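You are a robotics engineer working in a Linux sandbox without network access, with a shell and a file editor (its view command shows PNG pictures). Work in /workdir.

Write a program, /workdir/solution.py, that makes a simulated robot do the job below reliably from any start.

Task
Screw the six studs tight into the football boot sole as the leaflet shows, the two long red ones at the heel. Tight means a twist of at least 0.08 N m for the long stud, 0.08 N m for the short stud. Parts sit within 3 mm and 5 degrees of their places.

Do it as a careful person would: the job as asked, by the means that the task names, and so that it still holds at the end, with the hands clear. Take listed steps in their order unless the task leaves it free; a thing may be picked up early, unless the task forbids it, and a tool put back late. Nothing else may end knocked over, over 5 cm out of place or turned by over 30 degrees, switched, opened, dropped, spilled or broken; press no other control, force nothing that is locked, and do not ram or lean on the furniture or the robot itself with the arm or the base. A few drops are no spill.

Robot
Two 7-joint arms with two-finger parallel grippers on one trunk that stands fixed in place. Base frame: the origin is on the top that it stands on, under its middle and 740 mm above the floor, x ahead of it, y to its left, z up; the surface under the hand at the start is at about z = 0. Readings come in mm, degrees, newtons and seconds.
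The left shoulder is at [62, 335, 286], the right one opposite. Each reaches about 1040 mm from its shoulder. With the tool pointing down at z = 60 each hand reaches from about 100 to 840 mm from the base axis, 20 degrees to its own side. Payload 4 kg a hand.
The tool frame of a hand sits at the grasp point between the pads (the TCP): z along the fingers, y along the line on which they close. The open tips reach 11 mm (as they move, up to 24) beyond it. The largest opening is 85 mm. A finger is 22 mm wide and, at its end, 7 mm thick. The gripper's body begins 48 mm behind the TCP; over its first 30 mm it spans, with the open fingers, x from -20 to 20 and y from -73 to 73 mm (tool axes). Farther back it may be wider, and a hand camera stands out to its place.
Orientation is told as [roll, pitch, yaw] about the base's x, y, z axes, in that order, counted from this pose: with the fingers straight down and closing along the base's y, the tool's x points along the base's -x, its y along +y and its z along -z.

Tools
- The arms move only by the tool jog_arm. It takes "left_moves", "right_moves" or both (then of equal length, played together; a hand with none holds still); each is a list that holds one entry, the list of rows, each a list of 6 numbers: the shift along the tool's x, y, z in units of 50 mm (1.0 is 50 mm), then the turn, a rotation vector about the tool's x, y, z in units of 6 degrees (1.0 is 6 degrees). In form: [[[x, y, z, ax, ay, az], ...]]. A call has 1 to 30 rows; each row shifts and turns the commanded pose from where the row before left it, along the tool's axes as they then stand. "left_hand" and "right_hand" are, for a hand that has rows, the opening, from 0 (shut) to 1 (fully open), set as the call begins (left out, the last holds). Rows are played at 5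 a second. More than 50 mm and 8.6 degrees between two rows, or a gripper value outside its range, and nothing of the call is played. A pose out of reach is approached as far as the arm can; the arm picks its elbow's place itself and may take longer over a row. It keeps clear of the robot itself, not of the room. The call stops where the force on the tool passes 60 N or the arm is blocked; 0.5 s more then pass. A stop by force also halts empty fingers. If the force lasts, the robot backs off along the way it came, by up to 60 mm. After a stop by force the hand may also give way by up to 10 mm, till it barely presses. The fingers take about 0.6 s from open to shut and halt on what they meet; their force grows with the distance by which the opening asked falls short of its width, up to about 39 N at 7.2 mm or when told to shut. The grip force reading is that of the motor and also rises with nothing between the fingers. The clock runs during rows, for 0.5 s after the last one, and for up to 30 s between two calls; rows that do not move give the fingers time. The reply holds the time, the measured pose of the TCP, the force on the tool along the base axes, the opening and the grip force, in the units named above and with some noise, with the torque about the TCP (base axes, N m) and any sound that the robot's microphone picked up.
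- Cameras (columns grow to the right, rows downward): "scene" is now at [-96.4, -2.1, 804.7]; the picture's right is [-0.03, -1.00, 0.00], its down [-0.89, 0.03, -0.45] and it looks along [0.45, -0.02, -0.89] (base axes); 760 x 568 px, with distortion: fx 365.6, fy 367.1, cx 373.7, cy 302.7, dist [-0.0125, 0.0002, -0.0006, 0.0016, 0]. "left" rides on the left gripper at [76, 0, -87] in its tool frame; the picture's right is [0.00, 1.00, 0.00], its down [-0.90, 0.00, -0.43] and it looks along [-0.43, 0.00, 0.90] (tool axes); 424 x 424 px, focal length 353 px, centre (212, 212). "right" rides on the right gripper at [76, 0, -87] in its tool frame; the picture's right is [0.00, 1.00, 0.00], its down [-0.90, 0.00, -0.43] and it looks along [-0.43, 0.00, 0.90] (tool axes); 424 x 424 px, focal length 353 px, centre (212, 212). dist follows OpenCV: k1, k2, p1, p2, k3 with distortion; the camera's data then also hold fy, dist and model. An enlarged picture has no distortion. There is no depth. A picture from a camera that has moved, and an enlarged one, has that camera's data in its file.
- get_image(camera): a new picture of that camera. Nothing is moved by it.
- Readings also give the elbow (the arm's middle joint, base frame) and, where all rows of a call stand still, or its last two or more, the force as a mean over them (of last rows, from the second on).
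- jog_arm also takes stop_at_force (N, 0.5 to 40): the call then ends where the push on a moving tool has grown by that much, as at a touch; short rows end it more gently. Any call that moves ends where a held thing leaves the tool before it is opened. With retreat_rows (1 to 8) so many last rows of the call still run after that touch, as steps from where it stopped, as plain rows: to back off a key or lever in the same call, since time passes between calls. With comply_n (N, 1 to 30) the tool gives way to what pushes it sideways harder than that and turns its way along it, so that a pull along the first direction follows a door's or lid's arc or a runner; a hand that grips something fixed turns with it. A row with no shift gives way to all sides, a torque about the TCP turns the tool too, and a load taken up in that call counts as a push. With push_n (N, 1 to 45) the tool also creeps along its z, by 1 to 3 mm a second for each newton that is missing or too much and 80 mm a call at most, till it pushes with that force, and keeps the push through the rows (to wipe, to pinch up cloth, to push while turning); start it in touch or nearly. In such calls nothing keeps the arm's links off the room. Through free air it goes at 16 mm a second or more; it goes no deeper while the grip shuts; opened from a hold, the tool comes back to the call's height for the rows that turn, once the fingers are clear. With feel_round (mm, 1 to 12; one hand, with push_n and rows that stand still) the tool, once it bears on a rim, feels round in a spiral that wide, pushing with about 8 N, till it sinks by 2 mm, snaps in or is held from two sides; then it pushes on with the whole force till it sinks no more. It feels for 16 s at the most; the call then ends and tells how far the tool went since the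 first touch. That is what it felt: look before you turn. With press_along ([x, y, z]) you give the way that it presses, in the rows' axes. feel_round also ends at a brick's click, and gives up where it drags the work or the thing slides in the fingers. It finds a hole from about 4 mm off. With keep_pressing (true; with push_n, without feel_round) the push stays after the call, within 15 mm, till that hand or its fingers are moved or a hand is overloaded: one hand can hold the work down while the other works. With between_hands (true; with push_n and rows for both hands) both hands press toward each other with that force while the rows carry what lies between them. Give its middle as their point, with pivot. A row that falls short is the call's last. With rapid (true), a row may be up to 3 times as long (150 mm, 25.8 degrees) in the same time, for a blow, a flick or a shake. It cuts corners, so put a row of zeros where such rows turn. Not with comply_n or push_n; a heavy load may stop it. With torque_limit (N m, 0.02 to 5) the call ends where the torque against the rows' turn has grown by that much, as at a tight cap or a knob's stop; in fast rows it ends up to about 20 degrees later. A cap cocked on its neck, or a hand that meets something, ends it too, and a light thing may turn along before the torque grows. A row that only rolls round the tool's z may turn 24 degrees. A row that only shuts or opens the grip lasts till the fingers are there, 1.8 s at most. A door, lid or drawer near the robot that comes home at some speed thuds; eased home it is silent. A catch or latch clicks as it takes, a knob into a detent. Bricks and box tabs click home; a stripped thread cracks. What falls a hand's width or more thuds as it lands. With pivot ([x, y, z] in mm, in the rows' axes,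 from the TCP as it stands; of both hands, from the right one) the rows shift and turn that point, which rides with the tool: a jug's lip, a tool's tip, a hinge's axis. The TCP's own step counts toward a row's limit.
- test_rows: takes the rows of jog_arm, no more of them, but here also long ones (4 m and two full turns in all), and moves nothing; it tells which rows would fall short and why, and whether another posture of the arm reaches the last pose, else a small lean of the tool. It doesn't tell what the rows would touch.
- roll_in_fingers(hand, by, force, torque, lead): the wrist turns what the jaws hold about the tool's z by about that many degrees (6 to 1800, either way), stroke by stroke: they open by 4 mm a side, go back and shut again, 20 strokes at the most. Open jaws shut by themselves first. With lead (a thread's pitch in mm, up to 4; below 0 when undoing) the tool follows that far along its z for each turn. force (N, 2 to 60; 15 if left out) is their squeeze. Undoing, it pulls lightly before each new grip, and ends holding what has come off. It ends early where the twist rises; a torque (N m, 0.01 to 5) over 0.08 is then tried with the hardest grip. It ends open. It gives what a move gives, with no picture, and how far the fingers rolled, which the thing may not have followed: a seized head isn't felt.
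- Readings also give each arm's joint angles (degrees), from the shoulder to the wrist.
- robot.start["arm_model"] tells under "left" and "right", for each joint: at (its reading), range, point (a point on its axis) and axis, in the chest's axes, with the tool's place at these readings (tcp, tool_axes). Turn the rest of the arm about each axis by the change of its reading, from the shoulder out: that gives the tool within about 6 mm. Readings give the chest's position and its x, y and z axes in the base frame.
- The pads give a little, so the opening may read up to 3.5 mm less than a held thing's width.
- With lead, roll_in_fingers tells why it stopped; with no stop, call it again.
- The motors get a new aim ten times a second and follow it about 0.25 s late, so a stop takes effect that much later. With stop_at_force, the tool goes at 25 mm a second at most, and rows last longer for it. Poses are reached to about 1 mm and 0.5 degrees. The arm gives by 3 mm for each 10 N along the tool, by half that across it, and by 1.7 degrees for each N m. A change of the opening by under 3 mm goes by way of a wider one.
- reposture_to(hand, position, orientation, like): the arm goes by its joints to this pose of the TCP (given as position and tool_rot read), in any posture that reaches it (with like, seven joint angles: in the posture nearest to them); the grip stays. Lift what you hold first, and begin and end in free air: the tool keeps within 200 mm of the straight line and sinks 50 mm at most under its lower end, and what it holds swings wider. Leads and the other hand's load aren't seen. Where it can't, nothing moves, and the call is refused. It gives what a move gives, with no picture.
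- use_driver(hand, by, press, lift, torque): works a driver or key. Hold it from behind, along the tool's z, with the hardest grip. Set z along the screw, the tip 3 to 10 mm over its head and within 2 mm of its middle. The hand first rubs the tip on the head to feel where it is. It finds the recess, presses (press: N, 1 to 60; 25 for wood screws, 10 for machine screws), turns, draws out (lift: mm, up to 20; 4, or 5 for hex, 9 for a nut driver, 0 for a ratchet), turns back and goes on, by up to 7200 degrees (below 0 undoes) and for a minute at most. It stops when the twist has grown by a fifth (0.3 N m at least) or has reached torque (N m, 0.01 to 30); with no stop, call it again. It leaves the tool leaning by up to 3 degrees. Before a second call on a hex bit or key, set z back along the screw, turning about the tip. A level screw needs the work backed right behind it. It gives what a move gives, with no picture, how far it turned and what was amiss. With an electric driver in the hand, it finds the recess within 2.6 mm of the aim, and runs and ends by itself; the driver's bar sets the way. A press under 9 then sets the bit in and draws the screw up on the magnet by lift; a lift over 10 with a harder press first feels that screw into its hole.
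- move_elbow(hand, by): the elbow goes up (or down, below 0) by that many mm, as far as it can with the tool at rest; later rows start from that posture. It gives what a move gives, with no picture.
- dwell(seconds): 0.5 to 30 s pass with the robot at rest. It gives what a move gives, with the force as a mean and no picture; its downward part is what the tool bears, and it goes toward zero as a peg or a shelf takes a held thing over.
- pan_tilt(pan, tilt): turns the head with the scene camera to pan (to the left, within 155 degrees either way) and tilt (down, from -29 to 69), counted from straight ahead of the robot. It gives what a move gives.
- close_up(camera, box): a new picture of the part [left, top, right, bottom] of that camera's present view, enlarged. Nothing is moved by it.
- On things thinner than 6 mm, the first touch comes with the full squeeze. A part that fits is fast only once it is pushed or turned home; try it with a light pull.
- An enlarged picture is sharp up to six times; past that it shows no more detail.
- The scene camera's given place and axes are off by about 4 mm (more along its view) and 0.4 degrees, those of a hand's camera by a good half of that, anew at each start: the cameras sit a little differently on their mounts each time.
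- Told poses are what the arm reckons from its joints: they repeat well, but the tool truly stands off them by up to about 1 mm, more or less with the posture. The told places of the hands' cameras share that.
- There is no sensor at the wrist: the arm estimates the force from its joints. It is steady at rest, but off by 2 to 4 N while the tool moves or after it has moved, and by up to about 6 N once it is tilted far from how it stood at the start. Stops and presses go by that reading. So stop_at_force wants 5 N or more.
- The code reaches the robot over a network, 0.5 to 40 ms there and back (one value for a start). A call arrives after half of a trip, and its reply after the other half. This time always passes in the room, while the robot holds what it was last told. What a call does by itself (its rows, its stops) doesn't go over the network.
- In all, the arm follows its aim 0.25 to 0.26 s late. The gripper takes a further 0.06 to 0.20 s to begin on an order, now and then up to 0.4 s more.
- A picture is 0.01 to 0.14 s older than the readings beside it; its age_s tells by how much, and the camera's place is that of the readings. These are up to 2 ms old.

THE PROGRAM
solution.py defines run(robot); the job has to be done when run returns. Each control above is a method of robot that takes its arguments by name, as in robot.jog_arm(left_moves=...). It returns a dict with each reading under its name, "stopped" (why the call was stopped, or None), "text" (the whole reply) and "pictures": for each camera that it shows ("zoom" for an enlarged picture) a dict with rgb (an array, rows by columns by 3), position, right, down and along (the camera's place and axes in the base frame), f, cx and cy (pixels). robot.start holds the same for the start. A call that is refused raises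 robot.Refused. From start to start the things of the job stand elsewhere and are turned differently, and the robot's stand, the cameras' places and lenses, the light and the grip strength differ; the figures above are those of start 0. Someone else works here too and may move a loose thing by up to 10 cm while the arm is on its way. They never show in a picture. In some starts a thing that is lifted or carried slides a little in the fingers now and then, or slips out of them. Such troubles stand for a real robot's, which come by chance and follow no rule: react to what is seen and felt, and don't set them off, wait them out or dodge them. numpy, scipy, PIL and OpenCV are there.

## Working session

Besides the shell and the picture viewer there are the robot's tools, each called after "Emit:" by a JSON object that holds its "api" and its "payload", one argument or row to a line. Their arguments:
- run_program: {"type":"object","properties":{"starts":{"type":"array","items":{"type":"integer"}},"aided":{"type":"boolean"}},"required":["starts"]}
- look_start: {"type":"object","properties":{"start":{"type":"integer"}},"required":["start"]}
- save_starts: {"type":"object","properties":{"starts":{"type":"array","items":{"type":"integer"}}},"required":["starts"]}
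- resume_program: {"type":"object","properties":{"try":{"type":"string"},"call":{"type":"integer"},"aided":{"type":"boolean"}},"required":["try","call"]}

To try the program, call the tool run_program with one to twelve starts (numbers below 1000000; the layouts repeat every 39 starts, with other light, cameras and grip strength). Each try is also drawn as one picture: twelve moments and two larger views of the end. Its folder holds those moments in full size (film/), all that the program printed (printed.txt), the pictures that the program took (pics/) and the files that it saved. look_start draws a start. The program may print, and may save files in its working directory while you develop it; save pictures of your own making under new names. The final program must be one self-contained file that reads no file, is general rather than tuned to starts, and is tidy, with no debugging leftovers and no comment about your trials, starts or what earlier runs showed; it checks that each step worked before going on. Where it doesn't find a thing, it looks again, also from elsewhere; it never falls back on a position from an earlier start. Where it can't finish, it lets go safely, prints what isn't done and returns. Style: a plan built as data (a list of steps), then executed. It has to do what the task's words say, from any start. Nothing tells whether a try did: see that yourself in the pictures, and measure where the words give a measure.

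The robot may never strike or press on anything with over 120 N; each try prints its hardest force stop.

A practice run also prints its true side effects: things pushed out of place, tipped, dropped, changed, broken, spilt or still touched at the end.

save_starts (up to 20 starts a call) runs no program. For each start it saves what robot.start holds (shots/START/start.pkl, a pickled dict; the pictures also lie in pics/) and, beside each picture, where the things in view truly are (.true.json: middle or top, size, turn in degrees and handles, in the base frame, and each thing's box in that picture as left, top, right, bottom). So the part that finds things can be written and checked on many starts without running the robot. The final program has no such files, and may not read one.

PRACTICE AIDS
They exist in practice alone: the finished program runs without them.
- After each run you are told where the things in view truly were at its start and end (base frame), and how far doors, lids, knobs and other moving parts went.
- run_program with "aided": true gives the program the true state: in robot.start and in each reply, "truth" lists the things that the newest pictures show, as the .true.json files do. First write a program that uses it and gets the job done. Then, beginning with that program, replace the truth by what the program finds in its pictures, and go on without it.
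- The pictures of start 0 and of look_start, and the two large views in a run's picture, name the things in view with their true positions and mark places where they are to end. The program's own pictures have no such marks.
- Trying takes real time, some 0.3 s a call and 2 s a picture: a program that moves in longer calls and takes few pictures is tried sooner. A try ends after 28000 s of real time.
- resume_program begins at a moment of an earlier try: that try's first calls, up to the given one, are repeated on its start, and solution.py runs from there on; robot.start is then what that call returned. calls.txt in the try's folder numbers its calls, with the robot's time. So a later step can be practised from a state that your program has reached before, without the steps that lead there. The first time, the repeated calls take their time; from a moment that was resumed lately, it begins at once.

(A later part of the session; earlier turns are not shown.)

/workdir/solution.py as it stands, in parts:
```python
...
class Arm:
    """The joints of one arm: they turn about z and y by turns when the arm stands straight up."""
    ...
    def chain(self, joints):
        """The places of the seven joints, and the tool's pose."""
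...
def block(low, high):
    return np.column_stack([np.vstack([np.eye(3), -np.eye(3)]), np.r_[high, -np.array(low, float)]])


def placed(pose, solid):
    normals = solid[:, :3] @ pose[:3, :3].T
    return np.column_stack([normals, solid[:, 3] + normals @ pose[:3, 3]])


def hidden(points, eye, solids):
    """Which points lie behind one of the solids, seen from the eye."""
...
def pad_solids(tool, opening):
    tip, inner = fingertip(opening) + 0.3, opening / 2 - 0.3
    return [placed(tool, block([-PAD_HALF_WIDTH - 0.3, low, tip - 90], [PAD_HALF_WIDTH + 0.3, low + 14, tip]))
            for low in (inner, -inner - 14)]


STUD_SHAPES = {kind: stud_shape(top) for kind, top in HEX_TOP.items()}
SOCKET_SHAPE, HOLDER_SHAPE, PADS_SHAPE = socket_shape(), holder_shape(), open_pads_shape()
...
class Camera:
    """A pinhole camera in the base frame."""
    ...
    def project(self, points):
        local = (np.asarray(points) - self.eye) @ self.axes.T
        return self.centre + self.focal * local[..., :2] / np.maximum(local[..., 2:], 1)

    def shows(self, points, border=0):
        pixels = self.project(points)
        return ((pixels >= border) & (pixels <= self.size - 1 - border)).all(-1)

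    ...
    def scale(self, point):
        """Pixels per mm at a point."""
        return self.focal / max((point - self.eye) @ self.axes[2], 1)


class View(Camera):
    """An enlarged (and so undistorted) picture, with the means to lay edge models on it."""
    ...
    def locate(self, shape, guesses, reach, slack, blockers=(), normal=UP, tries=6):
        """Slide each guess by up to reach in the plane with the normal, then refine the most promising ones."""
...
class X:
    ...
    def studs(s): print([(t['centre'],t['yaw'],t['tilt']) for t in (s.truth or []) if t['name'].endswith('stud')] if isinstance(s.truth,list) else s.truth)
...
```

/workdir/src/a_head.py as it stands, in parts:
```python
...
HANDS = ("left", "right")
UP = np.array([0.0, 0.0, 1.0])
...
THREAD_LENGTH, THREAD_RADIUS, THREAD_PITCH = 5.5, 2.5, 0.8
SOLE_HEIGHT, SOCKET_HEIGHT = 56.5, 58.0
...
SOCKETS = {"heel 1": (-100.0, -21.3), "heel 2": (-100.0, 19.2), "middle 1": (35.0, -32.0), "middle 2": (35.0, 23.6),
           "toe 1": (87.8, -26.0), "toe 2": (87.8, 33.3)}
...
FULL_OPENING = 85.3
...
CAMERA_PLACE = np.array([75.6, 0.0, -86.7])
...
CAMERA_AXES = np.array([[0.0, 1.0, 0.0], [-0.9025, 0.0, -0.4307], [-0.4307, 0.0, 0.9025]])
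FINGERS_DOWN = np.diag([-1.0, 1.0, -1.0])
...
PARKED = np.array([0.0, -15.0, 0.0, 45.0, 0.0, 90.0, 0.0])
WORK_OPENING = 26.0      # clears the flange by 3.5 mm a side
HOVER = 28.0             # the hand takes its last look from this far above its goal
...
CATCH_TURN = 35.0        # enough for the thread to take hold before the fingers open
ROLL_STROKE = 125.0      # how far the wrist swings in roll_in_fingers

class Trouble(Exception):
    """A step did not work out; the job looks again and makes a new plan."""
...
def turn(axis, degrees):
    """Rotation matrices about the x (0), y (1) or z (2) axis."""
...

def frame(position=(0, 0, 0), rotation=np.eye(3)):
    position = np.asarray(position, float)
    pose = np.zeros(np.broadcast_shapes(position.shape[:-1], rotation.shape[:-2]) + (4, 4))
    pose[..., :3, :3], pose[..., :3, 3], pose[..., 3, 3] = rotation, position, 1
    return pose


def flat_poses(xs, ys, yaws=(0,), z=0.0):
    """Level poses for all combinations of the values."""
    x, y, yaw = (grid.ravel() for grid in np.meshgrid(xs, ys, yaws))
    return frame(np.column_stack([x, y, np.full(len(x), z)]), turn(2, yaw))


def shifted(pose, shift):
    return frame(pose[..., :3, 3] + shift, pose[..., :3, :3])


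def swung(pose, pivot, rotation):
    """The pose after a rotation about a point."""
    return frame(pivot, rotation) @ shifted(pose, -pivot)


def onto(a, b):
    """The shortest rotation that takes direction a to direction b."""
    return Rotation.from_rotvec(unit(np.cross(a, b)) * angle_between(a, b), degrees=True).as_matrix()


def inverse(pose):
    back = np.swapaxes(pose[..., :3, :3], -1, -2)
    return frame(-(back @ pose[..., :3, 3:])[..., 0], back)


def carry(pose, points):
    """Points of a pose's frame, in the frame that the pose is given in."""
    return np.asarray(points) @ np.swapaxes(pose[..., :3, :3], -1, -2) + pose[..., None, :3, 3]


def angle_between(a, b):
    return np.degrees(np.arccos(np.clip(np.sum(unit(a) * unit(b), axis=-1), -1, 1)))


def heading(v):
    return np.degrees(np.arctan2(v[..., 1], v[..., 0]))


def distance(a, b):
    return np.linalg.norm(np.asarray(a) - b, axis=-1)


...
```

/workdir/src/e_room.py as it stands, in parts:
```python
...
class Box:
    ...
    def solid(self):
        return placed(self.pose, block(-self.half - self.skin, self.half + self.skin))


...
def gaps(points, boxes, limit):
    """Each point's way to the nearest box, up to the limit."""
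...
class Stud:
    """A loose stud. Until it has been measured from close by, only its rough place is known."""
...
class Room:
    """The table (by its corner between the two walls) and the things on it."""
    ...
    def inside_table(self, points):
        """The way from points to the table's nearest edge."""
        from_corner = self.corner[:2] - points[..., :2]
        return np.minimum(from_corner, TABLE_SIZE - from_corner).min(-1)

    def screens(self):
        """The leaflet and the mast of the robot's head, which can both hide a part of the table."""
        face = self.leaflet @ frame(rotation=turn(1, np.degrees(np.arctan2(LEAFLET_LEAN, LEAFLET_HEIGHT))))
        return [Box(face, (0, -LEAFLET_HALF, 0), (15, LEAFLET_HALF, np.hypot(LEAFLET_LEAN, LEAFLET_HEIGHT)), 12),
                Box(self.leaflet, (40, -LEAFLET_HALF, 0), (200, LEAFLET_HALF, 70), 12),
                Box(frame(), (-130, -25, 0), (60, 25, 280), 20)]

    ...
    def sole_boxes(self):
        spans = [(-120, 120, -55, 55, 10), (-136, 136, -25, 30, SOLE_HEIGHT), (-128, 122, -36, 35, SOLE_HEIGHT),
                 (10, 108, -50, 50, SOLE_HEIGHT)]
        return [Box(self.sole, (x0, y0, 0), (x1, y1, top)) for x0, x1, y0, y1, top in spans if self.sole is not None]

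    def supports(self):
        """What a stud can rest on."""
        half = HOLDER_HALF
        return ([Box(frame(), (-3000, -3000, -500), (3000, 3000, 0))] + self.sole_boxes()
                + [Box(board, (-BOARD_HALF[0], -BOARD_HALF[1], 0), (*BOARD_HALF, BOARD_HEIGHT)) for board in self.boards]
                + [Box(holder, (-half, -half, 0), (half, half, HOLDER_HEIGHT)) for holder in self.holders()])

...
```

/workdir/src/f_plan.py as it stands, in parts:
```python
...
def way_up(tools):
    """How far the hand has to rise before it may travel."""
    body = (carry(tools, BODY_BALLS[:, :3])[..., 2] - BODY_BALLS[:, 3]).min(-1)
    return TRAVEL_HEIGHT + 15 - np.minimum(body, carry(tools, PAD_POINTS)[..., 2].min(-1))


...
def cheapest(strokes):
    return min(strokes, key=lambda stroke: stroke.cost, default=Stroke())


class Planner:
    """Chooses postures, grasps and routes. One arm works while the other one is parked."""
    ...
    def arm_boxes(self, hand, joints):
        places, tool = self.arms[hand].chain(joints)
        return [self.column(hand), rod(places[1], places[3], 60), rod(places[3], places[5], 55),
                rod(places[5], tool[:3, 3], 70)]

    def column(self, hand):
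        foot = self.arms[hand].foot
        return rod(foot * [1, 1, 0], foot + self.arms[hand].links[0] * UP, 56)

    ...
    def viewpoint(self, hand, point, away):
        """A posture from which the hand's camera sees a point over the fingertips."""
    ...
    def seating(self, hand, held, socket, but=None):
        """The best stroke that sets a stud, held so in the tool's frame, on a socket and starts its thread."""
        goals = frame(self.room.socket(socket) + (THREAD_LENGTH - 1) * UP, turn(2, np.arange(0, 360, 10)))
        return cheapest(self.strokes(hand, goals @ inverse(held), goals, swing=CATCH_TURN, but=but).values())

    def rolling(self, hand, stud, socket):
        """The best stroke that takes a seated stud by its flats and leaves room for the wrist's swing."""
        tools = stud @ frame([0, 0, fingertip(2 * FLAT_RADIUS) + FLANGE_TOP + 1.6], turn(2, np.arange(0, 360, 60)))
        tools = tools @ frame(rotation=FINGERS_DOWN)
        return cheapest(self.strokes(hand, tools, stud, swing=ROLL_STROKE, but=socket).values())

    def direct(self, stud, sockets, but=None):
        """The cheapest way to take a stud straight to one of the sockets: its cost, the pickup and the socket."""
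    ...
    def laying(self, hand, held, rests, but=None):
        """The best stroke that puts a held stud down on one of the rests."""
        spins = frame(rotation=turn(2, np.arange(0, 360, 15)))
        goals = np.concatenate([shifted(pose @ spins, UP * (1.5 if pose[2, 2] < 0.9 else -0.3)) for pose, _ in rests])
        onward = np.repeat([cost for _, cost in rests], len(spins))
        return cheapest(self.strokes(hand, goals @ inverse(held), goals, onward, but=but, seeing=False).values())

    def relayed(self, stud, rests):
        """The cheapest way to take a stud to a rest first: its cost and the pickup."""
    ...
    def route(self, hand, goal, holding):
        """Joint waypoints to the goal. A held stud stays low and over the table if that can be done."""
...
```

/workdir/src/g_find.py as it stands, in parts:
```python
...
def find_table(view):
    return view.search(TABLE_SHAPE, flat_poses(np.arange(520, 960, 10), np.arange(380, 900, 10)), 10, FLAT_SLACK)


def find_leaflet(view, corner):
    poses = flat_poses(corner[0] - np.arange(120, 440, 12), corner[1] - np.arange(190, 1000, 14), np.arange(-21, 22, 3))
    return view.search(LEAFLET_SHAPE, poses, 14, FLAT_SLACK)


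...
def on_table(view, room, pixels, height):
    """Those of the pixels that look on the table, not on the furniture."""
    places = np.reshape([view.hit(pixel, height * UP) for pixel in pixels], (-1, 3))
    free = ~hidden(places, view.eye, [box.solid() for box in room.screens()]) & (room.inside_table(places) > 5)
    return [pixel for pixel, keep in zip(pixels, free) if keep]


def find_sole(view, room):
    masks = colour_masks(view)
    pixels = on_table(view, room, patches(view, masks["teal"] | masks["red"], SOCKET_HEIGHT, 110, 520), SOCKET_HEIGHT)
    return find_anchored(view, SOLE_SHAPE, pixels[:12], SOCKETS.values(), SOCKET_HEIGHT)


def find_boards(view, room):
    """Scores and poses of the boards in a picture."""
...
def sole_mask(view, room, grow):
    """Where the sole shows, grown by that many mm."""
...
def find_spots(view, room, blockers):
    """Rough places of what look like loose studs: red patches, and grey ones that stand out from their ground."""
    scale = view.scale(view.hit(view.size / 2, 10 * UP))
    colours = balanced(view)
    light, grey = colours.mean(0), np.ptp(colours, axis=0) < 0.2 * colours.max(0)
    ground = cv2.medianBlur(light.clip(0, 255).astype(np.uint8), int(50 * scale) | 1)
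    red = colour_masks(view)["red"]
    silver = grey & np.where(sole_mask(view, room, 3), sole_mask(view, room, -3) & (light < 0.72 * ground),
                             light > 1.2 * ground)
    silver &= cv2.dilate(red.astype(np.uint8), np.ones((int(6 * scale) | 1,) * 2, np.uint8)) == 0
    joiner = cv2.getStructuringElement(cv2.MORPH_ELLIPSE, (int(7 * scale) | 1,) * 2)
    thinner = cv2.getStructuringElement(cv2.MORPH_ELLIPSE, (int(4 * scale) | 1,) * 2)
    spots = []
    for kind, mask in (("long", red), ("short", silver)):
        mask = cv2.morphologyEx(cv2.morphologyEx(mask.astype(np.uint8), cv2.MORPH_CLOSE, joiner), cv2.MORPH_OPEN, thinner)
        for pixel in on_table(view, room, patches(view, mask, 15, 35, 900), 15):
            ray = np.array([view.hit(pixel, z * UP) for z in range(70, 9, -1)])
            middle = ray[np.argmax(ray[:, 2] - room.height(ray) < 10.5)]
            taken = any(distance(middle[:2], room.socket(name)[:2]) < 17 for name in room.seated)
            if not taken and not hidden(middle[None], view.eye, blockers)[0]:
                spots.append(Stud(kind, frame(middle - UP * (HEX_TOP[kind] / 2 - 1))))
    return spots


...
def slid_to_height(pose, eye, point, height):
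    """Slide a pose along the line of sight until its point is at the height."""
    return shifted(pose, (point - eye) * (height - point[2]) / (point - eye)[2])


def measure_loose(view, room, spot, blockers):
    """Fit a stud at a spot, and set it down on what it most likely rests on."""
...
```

```bash
cd /workdir; python3 - <<'E'
p='/workdir/src/g_find.py'; s=open(p).read()
s=s.replace('''    silver = grey & np.where(sole_mask(view, room, 3), sole_mask(view, room, -3) & (light < 0.72 * ground),
                             light > 1.2 * ground)
''','''    on_sole = sole_mask(view, room, -3) & (light < 0.72 * ground) & (colours[1] < 1.03 * colours[0])
    silver = grey & np.where(sole_mask(view, room, 3), on_sole, light > 1.2 * ground)
''')
s=s.replace("(room.inside_table(places) > 5)","(room.inside_table(places) > 10)")
open(p,'w').write(s)
E
cat > src/h_body.py <<'E'
# ---------------------------------------------------------------- the robot's controls

class Body:
    """Moves and pictures in terms of poses."""

    def __init__(self, robot):
        self.robot, self.readings = robot, robot.start
        self.arms = {hand: Arm(robot.start["arm_model"][hand], np.array(robot.start["chest position"]))
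                     for hand in HANDS}
        self.pictures = robot.start["pictures"]
        self.camera_places = {hand: CAMERA_PLACE for hand in HANDS}

    def order(self, control, **arguments):
        try:
            reply = getattr(self.robot, control)(**arguments)
        except self.robot.Refused as refusal:
            raise Trouble(f"{control} was refused: {refusal}")
        if "left_position" in reply:
            self.readings = reply
        return reply

    def tool(self, hand):
        rotation = Rotation.from_euler("xyz", self.readings[hand + "_tool_rot"], degrees=True).as_matrix()
        return frame(self.readings[hand + "_position"], rotation @ FINGERS_DOWN)

    def joints(self, hand):
        return np.array(self.readings[hand + "_joint angles"])

    def opening(self, hand):
        return self.readings[hand + "_grip_width"]

    def swing_to(self, hand, joints):
        tool = self.arms[hand].chain(joints)[1]
        with warnings.catch_warnings():
            warnings.simplefilter("ignore")
            angles = Rotation.from_matrix(tool[:3, :3] @ FINGERS_DOWN).as_euler("xyz", degrees=True)
        reply = self.order("reposture_to", hand=hand, position=tool[:3, 3].tolist(), orientation=angles.tolist(),
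                           like=joints.tolist())
        if reply["stopped"] or distance(self.tool(hand)[:3, 3], tool[:3, 3]) > 15:
            raise Trouble(f"the {hand} arm did not arrive: {reply['stopped']}")

    def jog(self, hand, *poses, step=15.0, guard=None):
        """Move the tool through poses, in steps of at most that many mm, and let it settle."""
        rows, at = [], self.tool(hand)
        for pose in poses:
            change = inverse(at) @ pose
            spin = Rotation.from_matrix(change[:3, :3]).as_rotvec(degrees=True)
            count = int(max(distance(change[:3, 3], 0) / step, distance(spin, 0) / 7)) + 1
            for i in range(count):
                done = Rotation.from_rotvec(spin * i / count, degrees=True).as_matrix()
                rows.append([*(change[:3, 3] @ done / count / 50), *(spin / count / 6)])
            at = pose
        rows = np.array(rows + [[0.0] * 6] * 2).tolist()
        for first in range(0, len(rows), 30):
            limits = {"stop_at_force": guard} if guard else {}
            reply = self.order("jog_arm", **{hand + "_moves": [rows[first:first + 30]]}, **limits)
            if reply["stopped"]:
                raise Trouble(f"the {hand} hand was stopped: {reply['stopped']}")

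    def set_opening(self, hand, opening):
        self.order("jog_arm", **{hand + "_moves": [[[0.0] * 6] * 4], hand + "_hand": opening / FULL_OPENING})
        return self.opening(hand)

    def enlarge(self, name, camera, point, half):
        """An enlarged picture of a point's surroundings, or of the whole view if no point is given."""
        box = [0, 0, *camera.size]
        if point is not None:
            reach = np.minimum(max(half * camera.scale(point) / camera.size[1], 1 / 12), 0.5) * camera.size
            middle = np.clip(camera.project(point), reach, camera.size - reach)
            box = [*(middle - reach), *(middle + reach)]
        return self.order("close_up", camera=name, box=[int(value) for value in box])["pictures"]["zoom"]

    def camera(self, name, eye, axes):
        lens = self.pictures[name]
        return Camera(eye, axes, lens["f"], (lens["cx"], lens["cy"]), lens["rgb"].shape[1::-1])

    def hand_camera(self, hand):
        tool = self.tool(hand)
        return self.camera(hand, carry(tool, [self.camera_places[hand]])[0], CAMERA_AXES @ tool[:3, :3].T)

    def look(self, hand, point=None, half=24.0):
        camera = self.hand_camera(hand)
        return View(self.enlarge(hand, camera, point, half), camera.eye)

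    def look_from_head(self, point=None, half=290.0):
        lens = self.pictures["scene"]
        camera = self.camera("scene", lens["position"], [lens[name] for name in ("right", "down", "along")])
        picture = self.enlarge("scene", camera, point, half)
        return View(picture, picture["position"])

    def turn_head(self, pan, tilt):
        self.order("pan_tilt", pan=pan, tilt=tilt)
        self.pictures = {**self.pictures, **self.order("get_image", camera="scene")["pictures"]}

    def finger_solids(self, hand):
        tool = self.tool(hand)
        return pad_solids(tool, self.opening(hand)) + [placed(tool, block((-22, -70, -90), (22, 70, -10)))]

    def calibrate(self, hand):
        """Find where the hand's camera really sits from how the open pads show in its picture."""
        tool = self.tool(hand)
        view = self.look(hand, carry(tool, [(0, 0, 0)])[0], 56)
        score, seen = view.locate(PADS_SHAPE, [tool], 6, (3, 3, 3, 0.01, 0.01, 0.01), normal=view.axes[2])
        place = self.camera_places[hand] - (inverse(tool) @ seen)[:3, 3]
        if score > 0.5 and distance(place, CAMERA_PLACE) < 8:
            self.camera_places[hand] = place
        return score > 0.5


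E
cat > src/i_job.py <<'E'
# ---------------------------------------------------------------- the job

@dataclass
class Load:
    """A stud in a hand, with its pose in the tool's frame."""
    hand: str
    kind: str
    pose: np.ndarray


class Job:
    def __init__(self, robot):
        self.body, self.room = Body(robot), Room()
        self.planner = Planner(self.body.arms, self.room, self.body.joints)
        self.load, self.tight, self.explored = None, set(), []

    # Moving about.

    def holds(self, hand):
        return self.load is not None and self.load.hand == hand

    def rise(self, hand, way=None):
        tool = self.body.tool(hand)
        way = way_up(tool) if way is None else way
        if way > 4:
            self.body.jog(hand, shifted(tool, way * UP))

    def travel(self, hand, joints):
        self.rise(hand)
        if np.abs(self.body.joints(hand) - joints).max() > 1:
            for leg in self.planner.route(hand, joints, self.holds(hand)):
                self.body.swing_to(hand, leg)

    def park(self, hand):
        if np.abs(self.body.joints(hand) - PARKED).max() > 8:
            self.travel(hand, PARKED)

    def start(self, stroke):
        if not np.isfinite(stroke.cost):
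            raise Trouble("no hand can get there")
        self.park(HANDS[stroke.hand == "left"])
        self.travel(stroke.hand, stroke.joints)

    def hover(self, stroke):
        self.start(stroke)
        self.body.jog(stroke.hand, shifted(stroke.tool, HOVER * UP), guard=12)

    def lower(self, hand, tool):
        """Line up above a pose, then come down on it."""
        self.body.jog(hand, shifted(tool, HOVER * UP))
        self.body.jog(hand, shifted(tool, 8 * UP), guard=12)
        self.body.jog(hand, tool, step=4, guard=12)

    # Looking.

    def learn_room(self):
        for tilt in (66, 60, 69):
            self.body.turn_head(0, tilt)
            view = self.body.look_from_head()
            table_score, table = find_table(view)
            leaflet_score, leaflet = find_leaflet(view, table[:3, 3])
            if min(table_score, leaflet_score) > 0.3:
                self.room.corner, self.room.leaflet = table[:3, 3], leaflet
                return
        raise Trouble("the table and the leaflet do not show")

    def get_ready(self):
        self.learn_room()
        for hand in HANDS:
            calibrated = self.body.calibrate(hand)
            self.park(hand)
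            if not calibrated:
                self.body.calibrate(hand)
            self.body.set_opening(hand, WORK_OPENING)
        self.survey()

    def robot_solids(self):
        return [box.solid() for hand in HANDS for box in self.planner.arm_boxes(hand, self.body.joints(hand))]

    def survey(self):
        """Look over the whole table from the head; what it cannot see is kept as it was last seen."""
        room, blockers = self.room, self.robot_solids()
        self.learn_room()
        views = [self.body.look_from_head(np.array([260, room.corner[1] - across, 0])) for across in (280, 600, 920)]
        score, sole = max((find_sole(view, room) for view in views), key=lambda fit: fit[0])
        room.sole = sole if score > 0.4 else None
        room.boards = [board for board in room.boards if hidden(board[None, :3, 3], views[0].eye, blockers)[0]]
        room.studs = [stud for stud in room.studs if hidden(stud.middle[None], views[0].eye, blockers)[0]]
        self.explored = []
        for view in views:
            self.note_boards(view)
        while (room.sole is None or len(room.boards) < 2) and self.explore():
            pass
        if room.sole is None:
            raise Trouble("the sole does not show")
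        for view in views:
            self.note_spots(view, blockers)
        while self.studs_missing() and self.explore(hidden_only=True):
            pass

    def studs_missing(self):
        kinds = [stud.kind for stud in self.room.studs + [self.load] if stud] + list(self.room.seated.values())
        return kinds.count("long") < 2 or kinds.count("short") < 4

    def note_boards(self, view):
        for _, pose in find_boards(view, self.room):
            self.room.boards = [old for old in self.room.boards if distance(old[:3, 3], pose[:3, 3]) > 150] + [pose]

    def note_spots(self, view, blockers):
        for spot in find_spots(view, self.room, blockers):
            if all(distance(spot.middle, stud.middle) > (16 if stud.measured else 24) for stud in self.room.studs):
                self.room.studs.append(spot)

    def explore(self, hidden_only=False):
        """Inspect one more part of the table, first those that the head cannot see. False if none is left."""
        room, eye = self.room, self.body.pictures["scene"]["position"]
        blockers = [box.solid() for box in room.screens()[2:] + room.sole_boxes()] + self.robot_solids()
        places = flat_poses(np.arange(-30, room.corner[0] - 60, 50), room.corner[1] - np.arange(70, 1150, 50))[:, :3, 3]
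        places = places[gaps(places + 30 * UP, room.screens() + [self.planner.column(h) for h in HANDS], 20) > 15]
        worth = np.where(hidden(places + 10 * UP, eye, blockers) & (places[:, 0] > 50), 1.0, 0.0 if hidden_only else 0.05)
        for seen in self.explored:
            worth *= distance(places, seen) > 120
        if not worth.any():
            return False
        place = places[np.argmax((distance(places[:, None], places) < 110) @ worth * (worth > 0))]
        self.explored.append(place)
        stroke = cheapest(self.planner.viewpoint(hand, place, 340) for hand in self.free_hands())
        if np.isfinite(stroke.cost):
            self.inspect(stroke, place, 0)
        return True

    def free_hands(self):
        return [self.load.hand] if self.load else HANDS

    def inspect(self, stroke, place, reach):
        """Look at a place with a hand's camera, and measure the studs within reach of it."""
        room, hand = self.room, stroke.hand
        self.start(stroke)
        self.body.order("dwell", seconds=0.5)
        view, blockers = self.body.look(hand), self.body.finger_solids(hand)
        self.note_boards(view)
        score, sole = find_sole(view, room)
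        if score > 0.45:
            room.sole = sole
        if room.sole is None:
            return
        old = [stud for stud in room.studs if view.shows(stud.middle, 25) and not hidden(stud.middle[None], view.eye, blockers)[0]]
        room.studs = [stud for stud in room.studs if stud not in old]
        self.note_spots(view, blockers + self.robot_solids()[:0])
        room.studs += [stud for stud in old if distance(stud.middle, place) < min(reach, 5)
                       and all(distance(stud.middle, other.middle) > 22 for other in room.studs)]
        blockers += [box.solid() for box in room.supports()[1:]]
        for spot in [stud for stud in room.studs if distance(stud.middle, place) < reach]:
            room.studs.remove(spot)
            score, stud = measure_loose(self.body.look(hand, spot.middle, 26), room, spot, blockers)
            if score > 0.42 and all(distance(stud.middle, other.middle) > 10 for other in room.studs):
                room.studs.append(stud)

    def find_stud(self, kind):
        """A loose stud of that kind, freshly measured."""
        for _ in range(40):
            spots = [stud for stud in self.room.studs if stud.kind == kind]
            if spots:
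                place = spots[0].middle
                self.inspect(cheapest(self.planner.viewpoint(hand, place, 250) for hand in HANDS), place, 55)
                found = [stud for stud in self.room.studs
                         if stud.kind == kind and stud.measured and distance(stud.middle, place) < 55]
                if found:
                    return min(found, key=lambda stud: distance(stud.middle, place))
            elif not self.explore():
                break
        raise Trouble(f"no loose {kind} stud is to be found")

    def measure(self, hand, kind, guesses, reach, blockers=(), normal=UP):
        """The pose of a stud near the guesses, or None."""
        view = self.body.look(hand, Stud(kind, guesses[0]).middle)
        score, pose = view.locate(STUD_SHAPES[kind], guesses, reach, (3, 3, 3, 10, 10, 10),
                                  self.body.finger_solids(hand) + list(blockers), normal)
        return pose if score > 0.42 else None

    def measure_load(self):
        load, tool = self.load, self.body.tool(self.load.hand)
        if self.body.opening(load.hand) < 3:
            self.load = None
            raise Trouble("the stud slipped out of the fingers")
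        stud = Stud(load.kind, tool @ load.pose)
        guesses = [swung(stud.pose, stud.middle, Rotation.from_rotvec(tool[:3, 1] * slant, degrees=True).as_matrix())
                   @ frame(rotation=turn(2, spin)) for slant in (0, -15, 15, -30, 30) for spin in range(0, 60, 15)]
        pose = self.measure(load.hand, load.kind, guesses, 6, normal=self.body.hand_camera(load.hand).axes[2])
        if pose is None:
            raise Trouble("the stud does not show between the fingers")
        load.pose = inverse(tool) @ pose

    def measure_socket(self, hand, socket):
        """Look at an empty socket past the held stud, and correct the sole's place by it."""
        expected, tool = self.room.socket(socket), self.body.tool(hand)
        blockers = [placed(tool @ self.load.pose, solid) for solid in STUD_SHAPES[self.load.kind].solids]
        view = self.body.look(hand, expected, 28)
        score, pose = view.locate(SOCKET_SHAPE, [frame(expected)], 16, (3, 3, 3, 0.01, 0.01, 0.01),
                                  blockers + self.body.finger_solids(hand))
        if score < 0.55 or abs(pose[2, 3] - SOCKET_HEIGHT) > 6:
            raise Trouble(f"the socket '{socket}' is not where it was")
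        place = slid_to_height(pose, view.eye, pose[:3, 3], (pose[2, 3] + SOCKET_HEIGHT) / 2)[:3, 3]
        self.room.sole = shifted(self.room.sole, (place - expected) * [1, 1, 0])
        return place

    def measure_seated(self, hand, kind, socket):
        """The pose of the stud that stands in a socket, or None."""
        place = self.room.socket(socket)
        pose = self.measure(hand, kind, frame(place + 2.5 * UP, turn(2, np.arange(0, 60, 10))), 12)
        if pose is None or angle_between(pose[:3, 2], UP) > 8 or not -3 < pose[2, 3] - place[2] < 8:
            return None
        self.room.sole = shifted(self.room.sole, (pose[:3, 3] - place) * [1, 1, 0])
        return frame(pose[:3, 3], onto(pose[:3, 2], UP) @ pose[:3, :3])

    # Handling.

    def pick(self, stud, stroke):
        hand = stroke.hand
        self.hover(stroke)
        pose = self.measure(hand, stud.kind, [stud.pose], 6, [box.solid() for box in self.room.supports()[1:]])
        if pose is None or distance(pose[:3, 3], stud.pose[:3, 3]) > 5 or angle_between(pose[:3, 2], stud.pose[:3, 2]) > 10:
            raise Trouble("the stud is not where it was")
        seen = Stud(stud.kind, pose).middle
        pose = slid_to_height(pose, self.body.hand_camera(hand).eye, seen, (seen[2] + stud.middle[2]) / 2)
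        self.lower(hand, shifted(stroke.tool, Stud(stud.kind, pose).middle - stud.middle))
        width = self.body.set_opening(hand, 0)
        if not 11 < width < 21:
            raise Trouble(f"the fingers shut to {width} mm, not on a stud")
        self.room.studs.remove(stud)
        self.load = Load(hand, stud.kind, inverse(self.body.tool(hand)) @ pose)
        self.rise(hand, HOVER + 15)
        self.measure_load()

    def let_go(self, hand):
        self.load = None
        self.body.set_opening(hand, WORK_OPENING)
        self.rise(hand, HOVER)

    def hover_loaded(self, plan):
        """Carry the stud to the hover of the stroke that plan() gives, planning anew if it slides on the way."""
        for _ in range(4):
            stroke, before = plan(), self.load.pose
            self.hover(stroke)
            self.measure_load()
            after = self.load.pose
            if distance(before[:3, 3], after[:3, 3]) < 1.5 and angle_between(before[:3, 2], after[:3, 2]) < 4:
                stud = stroke.tool @ after
                return frame(stroke.goal[:3, 3], onto(stud[:3, 2], stroke.goal[:3, 2]) @ stud[:3, :3])
        raise Trouble("the stud keeps sliding in the fingers")

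    def put_down(self, rests):
        load = self.load
        goal = self.hover_loaded(lambda: self.planner.laying(load.hand, load.pose, rests))
        self.lower(load.hand, goal @ inverse(load.pose))
        self.room.studs.insert(0, Stud(load.kind, goal))
        self.let_go(load.hand)

    def set_in(self, socket):
        """Set the held stud on a socket and turn it until its thread holds it."""
        load, hand = self.load, self.load.hand
        goal = self.hover_loaded(lambda: self.planner.seating(hand, load.pose, socket))
        place = self.measure_socket(hand, socket)
        tool = frame(place + (THREAD_LENGTH - 0.7) * UP, goal[:3, :3]) @ inverse(load.pose)
        self.lower(hand, shifted(tool, 3 * UP))
        pressed = [swung(shifted(tool, -UP), place, turn(2, -angle)) for angle in np.linspace(0, CATCH_TURN, 7)]
        try:
            self.body.jog(hand, pressed[0], *pressed, shifted(pressed[-1], 0.7 * UP), step=2, guard=25)
        finally:
            self.let_go(hand)
        if self.measure_seated(hand, load.kind, socket) is None:
            raise Trouble(f"the stud did not stay in the socket '{socket}'")
        self.room.seated[socket] = load.kind

    # The steps.

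    def seat(self, kind, pair):
        """Bring a stud of that kind into an empty socket of the pair."""
        sockets = [name for name in SOCKETS if name.startswith(pair) and name not in self.room.seated]
        rests = None
        for _ in range(4):
            if self.load is None:
                stud = self.find_stud(kind)
                cost, pickup, _ = self.planner.direct(stud, sockets)
                if cost > 9:
                    rests = rests or self.planner.rests(kind, sockets, stud)
                    cost, pickup = min((cost, pickup), self.planner.relayed(stud, rests), key=lambda way: way[0])
                self.pick(stud, pickup)
            costs = {name: self.planner.seating(self.load.hand, self.load.pose, name).cost for name in sockets}
            if min(costs.values()) < 8:
                return self.set_in(min(costs, key=costs.get))
            rests = rests or self.planner.rests(kind, sockets, None)
            self.put_down(rests)
        raise Trouble("the stud does not come into a good grasp")

    def tighten(self, kind, pair):
        """Screw the seated stud of the pair down until it is tight."""
        socket = next(name for name in self.room.seated if name.startswith(pair) and name not in self.tight)
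        felt_tight, stud = False, frame(self.room.socket(socket) + 4.5 * UP)
        hand = cheapest(self.planner.rolling(hand, stud, socket) for hand in HANDS).hand
        stroke = self.planner.rolling(hand, stud, socket)
        for _ in range(6):
            self.hover(stroke)
            stud = self.measure_seated(hand, kind, socket)
            if stud is None:
                raise Trouble(f"no stud shows in the socket '{socket}'")
            gap = stud[2, 3] - SOCKET_HEIGHT
            if felt_tight and gap < 2:
                self.tight.add(socket)
                return
            stroke = self.planner.rolling(hand, stud, socket)
            self.hover(stroke)
            self.lower(hand, stroke.tool)
            reply = self.body.order("roll_in_fingers", hand=hand, by=1800, force=15, torque=TORQUE, lead=THREAD_PITCH)
            felt_tight = "twist" in (reply["stopped"] or "")
            self.let_go(hand)
        raise Trouble(f"the stud in the socket '{socket}' does not come tight")

    def recover(self):
        for hand in HANDS:
            if self.holds(hand) and self.body.opening(hand) < 3:
                self.load = None
            if not self.holds(hand):
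                self.body.set_opening(hand, WORK_OPENING)
                self.park(hand)
        if self.load:
            side = 1 if self.load.hand == "left" else -1
            self.start(cheapest(self.planner.viewpoint(self.load.hand, np.array([x, side * 340.0, 0]), 270) for x in (250, 320, 390)))
        self.survey()

    def finish(self):
        for hand in HANDS:
            self.park(hand)


PLAN = [("get_ready",)] + [(action, kind, pair) for kind, pair in (("long", "heel"), ("short", "middle"), ("short", "toe"))
                           for _ in range(2) for action in ("seat", "tighten")] + [("finish",)]


def run(robot):
    job = Job(robot)
    for action, *arguments in PLAN:
        for attempt in range(5):
            try:
                if attempt:
                    job.recover()
                getattr(job, action)(*arguments)
                break
            except Trouble as trouble:
                print(f"{action} {' '.join(arguments)}: {trouble}")
        else:
            print("not done")
            return
E
sed -i 's/^ROLL_STROKE = .*/&\nTORQUE = 0.15            # N m; the task asks for at least 0.08/' src/a_head.py
cat > dev/trace.py <<'E'


# ---- development tracing
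import pickle, time, sys, traceback, resource
np.set_printoptions(precision=2,suppress=True,linewidth=200)
LOG=open('log.txt','w'); VIEWS=[0]; JOB=[None]
def log(*a):
    t=JOB[0].body.readings['t'] if JOB[0] else 0
    print(f'{t:7.1f}',*a,file=LOG,flush=True)
def pz(p): return 'None' if p is None else f"{p[:3,3].round(2)} tilt {angle_between(p[:3,2],UP):.1f} az {heading(p[:3,2]):.0f} x {heading(p[:3,0]):.1f}"
def wrap(cls,name,after):
    old=getattr(cls,name) if cls else globals()[name]
    def new(*a,**k):
        t0=time.process_time(); r=old(*a,**k); after(r,time.process_time()-t0,*a,**k); return r
    if cls: setattr(cls,name,new)
    else: globals()[name]=new
def enter(name):
    old=getattr(Job,name)
    def new(self,*a,**k):
        JOB[0]=self; log('>>',name,*[x for x in a if isinstance(x,str)]); return old(self,*a,**k)
    setattr(Job,name,new)
for n in 'get_ready survey seat tighten recover pick put_down set_in inspect finish'.split(): enter(n)
def _order(r,dt,self,control,**k):
    if 'truth' in r and r['truth']: self.truth=r['truth']
    if control in('close_up','get_image','pan_tilt','dwell'): return
    h=k.get('hand') or ('left' if 'left_moves' in k else 'right'); T=self.tool(h)
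    extra=[l for l in r['text'].split('\n') if not l.startswith(('left_','right_','chest','head','t:')) and l.strip()]
    if control=='reposture_to': extra.append(f"dq {np.abs(self.joints(h)-k['like']).max():.0f} q {self.joints(h).round()}")
    log('  ',control[:4],h[0],T[:3,3],'tilt',angle_between(T[:3,2],-UP).round(1),'F',r[h+'_wrist_force'],'w',r[h+'_grip_width'],r['stopped'] or '',*extra)
wrap(Body,'order',_order)
def _view(r,dt,self,picture,eye):
    VIEWS[0]+=1; self.n=VIEWS[0]; j=JOB[0]
    pic=dict(picture); pic['rgb']=cv2.imencode('.png',picture['rgb'])[1]
    with open('views.pkl','ab') as f: pickle.dump(dict(n=self.n,pic=pic,eye=eye,room={k:([(s.kind,s.pose,s.measured) for s in v] if k=='studs' else v) for k,v in vars(j.room).items()},readings={k:v for k,v in j.body.readings.items() if k not in('pictures','truth','arm_model')},truth=getattr(j.body,'truth',None)),f)
wrap(View,'__init__',_view)
def _locate(r,dt,self,shape,guesses,*a,**k):
    name=[n for n,s in dict(STUD_SHAPES,socket=SOCKET_SHAPE,pads=PADS_SHAPE).items() if s is shape][0]
    log('   view',self.n,name,f'{r[0]:.2f}',pz(r[1]),'d',r[1][:3,3]-guesses[0][:3,3] if len(guesses)<50 else '',f'{dt:.1f}s')
    with open('fits.pkl','ab') as f: pickle.dump((self.n,name,r[0],r[1],np.array(guesses[0]),a,k),f)
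wrap(View,'locate',_locate)
wrap(None,'find_spots',lambda r,dt,v,*a:log('   view',v.n,'spots',[(s.kind,*s.middle.round().astype(int).tolist()) for s in r]))
wrap(None,'find_boards',lambda r,dt,v,*a:r and log('   view',v.n,'boards',[(round(s,2),p[:2,3],heading(p[:3,0]).round(1)) for s,p in r]))
wrap(None,'find_sole',lambda r,dt,v,*a:r[0]>.2 and log('   view',v.n,'sole',round(r[0],2),r[1][:2,3],heading(r[1][:3,0]).round(1)))
wrap(None,'measure_loose',lambda r,dt,v,*a:log('   loose',pz(r[1].pose)))
wrap(Body,'calibrate',lambda r,dt,s,h:log('   camera',h,s.camera_places[h]-CAMERA_PLACE))
wrap(Job,'measure_load',lambda r,dt,s:log('   load',s.load.pose[:3,3],'slant',np.degrees(np.arctan2(s.load.pose[0,2],-s.load.pose[2,2])).round(1),'side',np.degrees(s.load.pose[1,2]).round(1)))
def _pick(old):
    def new(self,stud,stroke):
        if stroke.hand:
            G=inverse(stroke.tool)@stud.pose; log('   planned',stroke.hand,round(stroke.cost,1),G[:3,3],'slant',np.degrees(np.arctan2(G[0,2],-G[2,2])).round(1),'spin',(heading(inverse(G)[:3,1])%60).round())
        return old(self,stud,stroke)
    return new
Job.pick=_pick(Job.pick)
def _direct(r,dt,self,stud,sockets,but=None):
    if stud in self.room.studs: log('   direct',round(r[0],1),r[2],f'{dt:.1f}s')
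wrap(Planner,'direct',_direct)
wrap(Planner,'rests',lambda r,dt,*a:log('   rests',[tuple(p[:2,3].round().astype(int).tolist()) for p,c in r[::9]],np.round([c for p,c in r],1),f'{dt:.1f}s'))
wrap(Planner,'relayed',lambda r,dt,*a:log('   relayed',round(r[0],1),f'{dt:.1f}s'))
wrap(Planner,'route',lambda r,dt,*a:dt>2 and log('   route',len(r),f'{dt:.1f}s'))
_Trouble=Trouble.__init__
def _tr(self,*a): log('!!',*a); Exception.__init__(self,*a)
Trouble.__init__=_tr
_run=run
def run(robot):
    try: _run(robot)
    except BaseException: log(traceback.format_exc()); raise
    finally: print('end',JOB[0].body.readings['t'],sorted(JOB[0].tight),resource.getrusage(0).ru_maxrss//1000,'MB',round(time.process_time()),'cpu')
E
cat > build.sh <<'E'
#!/bin/bash
cd /workdir; cat src/*.py "$@" > solution.py; python3 -m pyflakes solution.py 2>/dev/null; python3 -c "import ast;ast.parse(open('solution.py').read())"
E
chmod +x build.sh; ./build.sh dev/trace.py
```

```text
(no output)
```

Emit:
{"api": "run_program", "payload": {
  "starts": [0,5,8],
  "aided": true
}}

```text
start 0: the program ran to its end; ended at 454 s after 184 calls; force stops 0; side effects: st stud0 is still touched; picture: runs/013_start0/film.png
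truly, at the start (base frame, mm): boot sole middle [306.0, 57.0, 29.0], turned 20.0 degrees; long stud middle [352.0, -445.0, 18.0], turned 177.0 degrees; long stud middle [250.0, 368.0, 21.0], turned -10.0 degrees; short stud middle [185.0, 207.0, 10.0], turned 174.0 degrees; short stud middle [187.0, -286.0, 10.0], turned -131.0 degrees; short stud middle [371.0, 269.0, 19.0], turned -104.0 degrees; short stud middle [224.0, -459.0, 19.0], turned -175.0 degrees; second stud board middle [310.0, -401.0, 11.0], turned -91.0 degrees; studding leaflet middle [620.0, 177.0, 133.0], turned -92.0 degrees; stud board middle [323.0, 298.0, 11.0], turned -87.0 degrees
truly, at the end (base frame, mm): boot sole middle [306.0, 57.0, 29.0], turned 20.0 degrees; long stud middle [345.0, -417.0, 124.0], turned 60.0 degrees; long stud middle [205.0, 40.0, 65.0], turned 41.0 degrees; short stud middle [185.0, 207.0, 10.0], turned 174.0 degrees; short stud middle [187.0, -286.0, 10.0], turned -131.0 degrees; short stud middle [371.0, 269.0, 19.0], turned -104.0 degrees; short stud middle [225.0, -459.0, 19.0], turned -175.0 degrees; second stud board middle [310.0, -401.0, 11.0], turned -91.0 degrees
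seat long heel: the socket 'heel 1' is not where it was
seat long heel: the right hand was stopped: stopped in row 1 (right hand): the held thing left the tool; the commanded pose is now the measured one
seat long heel: the socket 'heel 1' is not where it was
seat long heel: reposture_to was refused: it found no way there; nothing moved
seat long heel: reposture_to was refused: it found no way there; nothing moved
not done
end 444.6 ['heel 2'] 203 MB 34 cpu

start 5: the program crashed; ended at 1103 s after 314 calls; force stops 0; side effects: none; picture: runs/013_start5/film.png
truly, at the start (base frame, mm): boot sole middle [258.0, 100.0, 29.0], turned -175.0 degrees; long stud middle [368.0, -337.0, 12.0], turned -144.0 degrees; long stud middle [275.0, 500.0, 12.0], turned 71.0 degrees; short stud middle [207.0, 283.0, 19.0], turned 88.0 degrees; short stud middle [235.0, -180.0, 10.0], turned -137.0 degrees; short stud middle [264.0, 411.0, 19.0], turned -10.0 degrees; short stud middle [294.0, -393.0, 19.0], turned -62.0 degrees; studding leaflet middle [542.0, 300.0, 133.0], turned -83.0 degrees; stud board middle [220.0, 370.0, 11.0], turned -87.0 degrees; second stud board middle [246.0, -306.0, 11.0], turned -90.0 degrees
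truly, at the end (base frame, mm): boot sole middle [259.0, 100.0, 29.0], turned -175.0 degrees; long stud middle [360.0, 89.0, 65.0], turned -54.0 degrees; long stud middle [357.0, 129.0, 65.0], turned 84.0 degrees; short stud middle [221.0, 130.0, 62.0], turned 112.0 degrees; short stud middle [235.0, -180.0, 10.0], turned -137.0 degrees; short stud middle [226.0, 74.0, 62.0], turned 70.0 degrees; short stud middle [294.0, -393.0, 19.0], turned -62.0 degrees; second stud board middle [246.0, -306.0, 11.0], turned -90.0 degrees
end 1102.6 ['heel 1', 'heel 2', 'middle 1', 'middle 2'] 187 MB 16 cpu
Traceback (most recent call last):
  File "solution.py", line 1535, in run
    try: _run(robot)
         ~~~~^^^^^^^
  File "solution.py", line 1464, in run
    getattr(job, action)(*arguments)
    ~~~~~~~~~~~~~~~~~~~~^^^^^^^^^^^^
  File "solution.py", line 1490, in new
    JOB[0]=self; log('>>',name,*[x for x in a if isinstance(x,str)]); return old(self,*a,**k)
                                                                             ~~~^^^^^^^^^^^^^
  File "solution.py", line 1400, in seat
    stud = self.find_stud(kind)
  File "solution.py", line 1282, in find_stud
    self.inspect(cheapest(self.planner.viewpoint(hand, place, 250) for hand in HANDS), place, 55)
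    ~~~~~~~~~~~~^^^^^^^^^^^^^^^^^^^^^^^^^^^^^^^^^^^^^^^^^^^^^^^^^^^^^^^^^^^^^^^^^^^^^^^^^^^^^^^^^
  File "solution.py", line 1490, in new
    JOB[0]=self; log('>>',name,*[x for x in a if isinstance(x,str)]); return old(self,*a,**k)
                                                                             ~~~^^^^^^^^^^^^^
  File "solution.py", line 1258, in inspect
    self.note_boards(view)
    ~~~~~~~~~~~~~~~~^^^^^^
  File "solution.py", line 1223, in note_boards
    for _, pose in find_boards(view, self.room):
                   ~~~~~~~~~~~^^^^^^^^^^^^^^^^^
  File "solution.py", line 1484, in new
    t0=time.process_time(); r=old(*a,**k); after(r,time.process_time()-t0,*a,**k); return r
                              ~~~^^^^^^^^
  File "solution.py", line 938, in find_boards
    boards += [(score, pose)] * (score > 0.35)
              ~~~~~~~~~~~~~~~~^~~~~~~~~~~~~~~~
TypeError: can't multiply sequence by non-int of type 'numpy.bool'

start 8: the program crashed; ended at 730 s after 268 calls; force stops 0; side effects: none; picture: runs/013_start8/film.png
truly, at the start (base frame, mm): boot sole middle [344.0, 66.0, 29.0], turned -173.0 degrees; long stud middle [373.0, -322.0, 21.0], turned 69.0 degrees; long stud middle [227.0, 399.0, 21.0], turned -62.0 degrees; short stud middle [164.0, 311.0, 10.0], turned 42.0 degrees; short stud middle [184.0, -302.0, 10.0], turned 152.0 degrees; short stud middle [306.0, 334.0, 19.0], turned -35.0 degrees; short stud middle [195.0, -367.0, 10.0], turned 116.0 degrees; studding leaflet middle [616.0, 255.0, 133.0], turned -89.0 degrees; second stud board middle [298.0, -352.0, 11.0], turned -90.0 degrees; stud board middle [300.0, 315.0, 11.0], turned -96.0 degrees
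truly, at the end (base frame, mm): boot sole middle [344.0, 67.0, 29.0], turned -173.0 degrees; long stud middle [446.0, 59.0, 65.0], turned 11.0 degrees; long stud middle [441.0, 100.0, 65.0], turned -49.0 degrees; short stud middle [164.0, 311.0, 10.0], turned 42.0 degrees; short stud middle [184.0, -302.0, 10.0], turned 152.0 degrees; short stud middle [195.0, -367.0, 10.0], turned 116.0 degrees; stud board middle [300.0, 315.0, 11.0], turned -96.0 degrees
tighten long heel: the stud in the socket 'heel 1' does not come tight
tighten long heel: no stud shows in the socket 'heel 2'
end 730.3 ['heel 1', 'heel 2'] 190 MB 15 cpu
Traceback (most recent call last):
  File "solution.py", line 1535, in run
    try: _run(robot)
         ~~~~^^^^^^^
  File "solution.py", line 1464, in run
    getattr(job, action)(*arguments)
    ~~~~~~~~~~~~~~~~~~~~^^^^^^^^^^^^
  File "solution.py", line 1490, in new
    JOB[0]=self; log('>>',name,*[x for x in a if isinstance(x,str)]); return old(self,*a,**k)
                                                                             ~~~^^^^^^^^^^^^^
  File "solution.py", line 1400, in seat
    stud = self.find_stud(kind)
  File "solution.py", line 1282, in find_stud
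    self.inspect(cheapest(self.planner.viewpoint(hand, place, 250) for hand in HANDS), place, 55)
    ~~~~~~~~~~~~^^^^^^^^^^^^^^^^^^^^^^^^^^^^^^^^^^^^^^^^^^^^^^^^^^^^^^^^^^^^^^^^^^^^^^^^^^^^^^^^^
  File "solution.py", line 1490, in new
    JOB[0]=self; log('>>',name,*[x for x in a if isinstance(x,str)]); return old(self,*a,**k)
                                                                             ~~~^^^^^^^^^^^^^
  File "solution.py", line 1258, in inspect
    self.note_boards(view)
    ~~~~~~~~~~~~~~~~^^^^^^
  File "solution.py", line 1223, in note_boards
    for _, pose in find_boards(view, self.room):
                   ~~~~~~~~~~~^^^^^^^^^^^^^^^^^
  File "solution.py", line 1484, in new
    t0=time.process_time(); r=old(*a,**k); after(r,time.process_time()-t0,*a,**k); return r
                              ~~~^^^^^^^^
  File "solution.py", line 938, in find_boards
    boards += [(score, pose)] * (score > 0.35)
              ~~~~~~~~~~~~~~~~^~~~~~~~~~~~~~~~
TypeError: can't multiply sequence by non-int of type 'numpy.bool'
```

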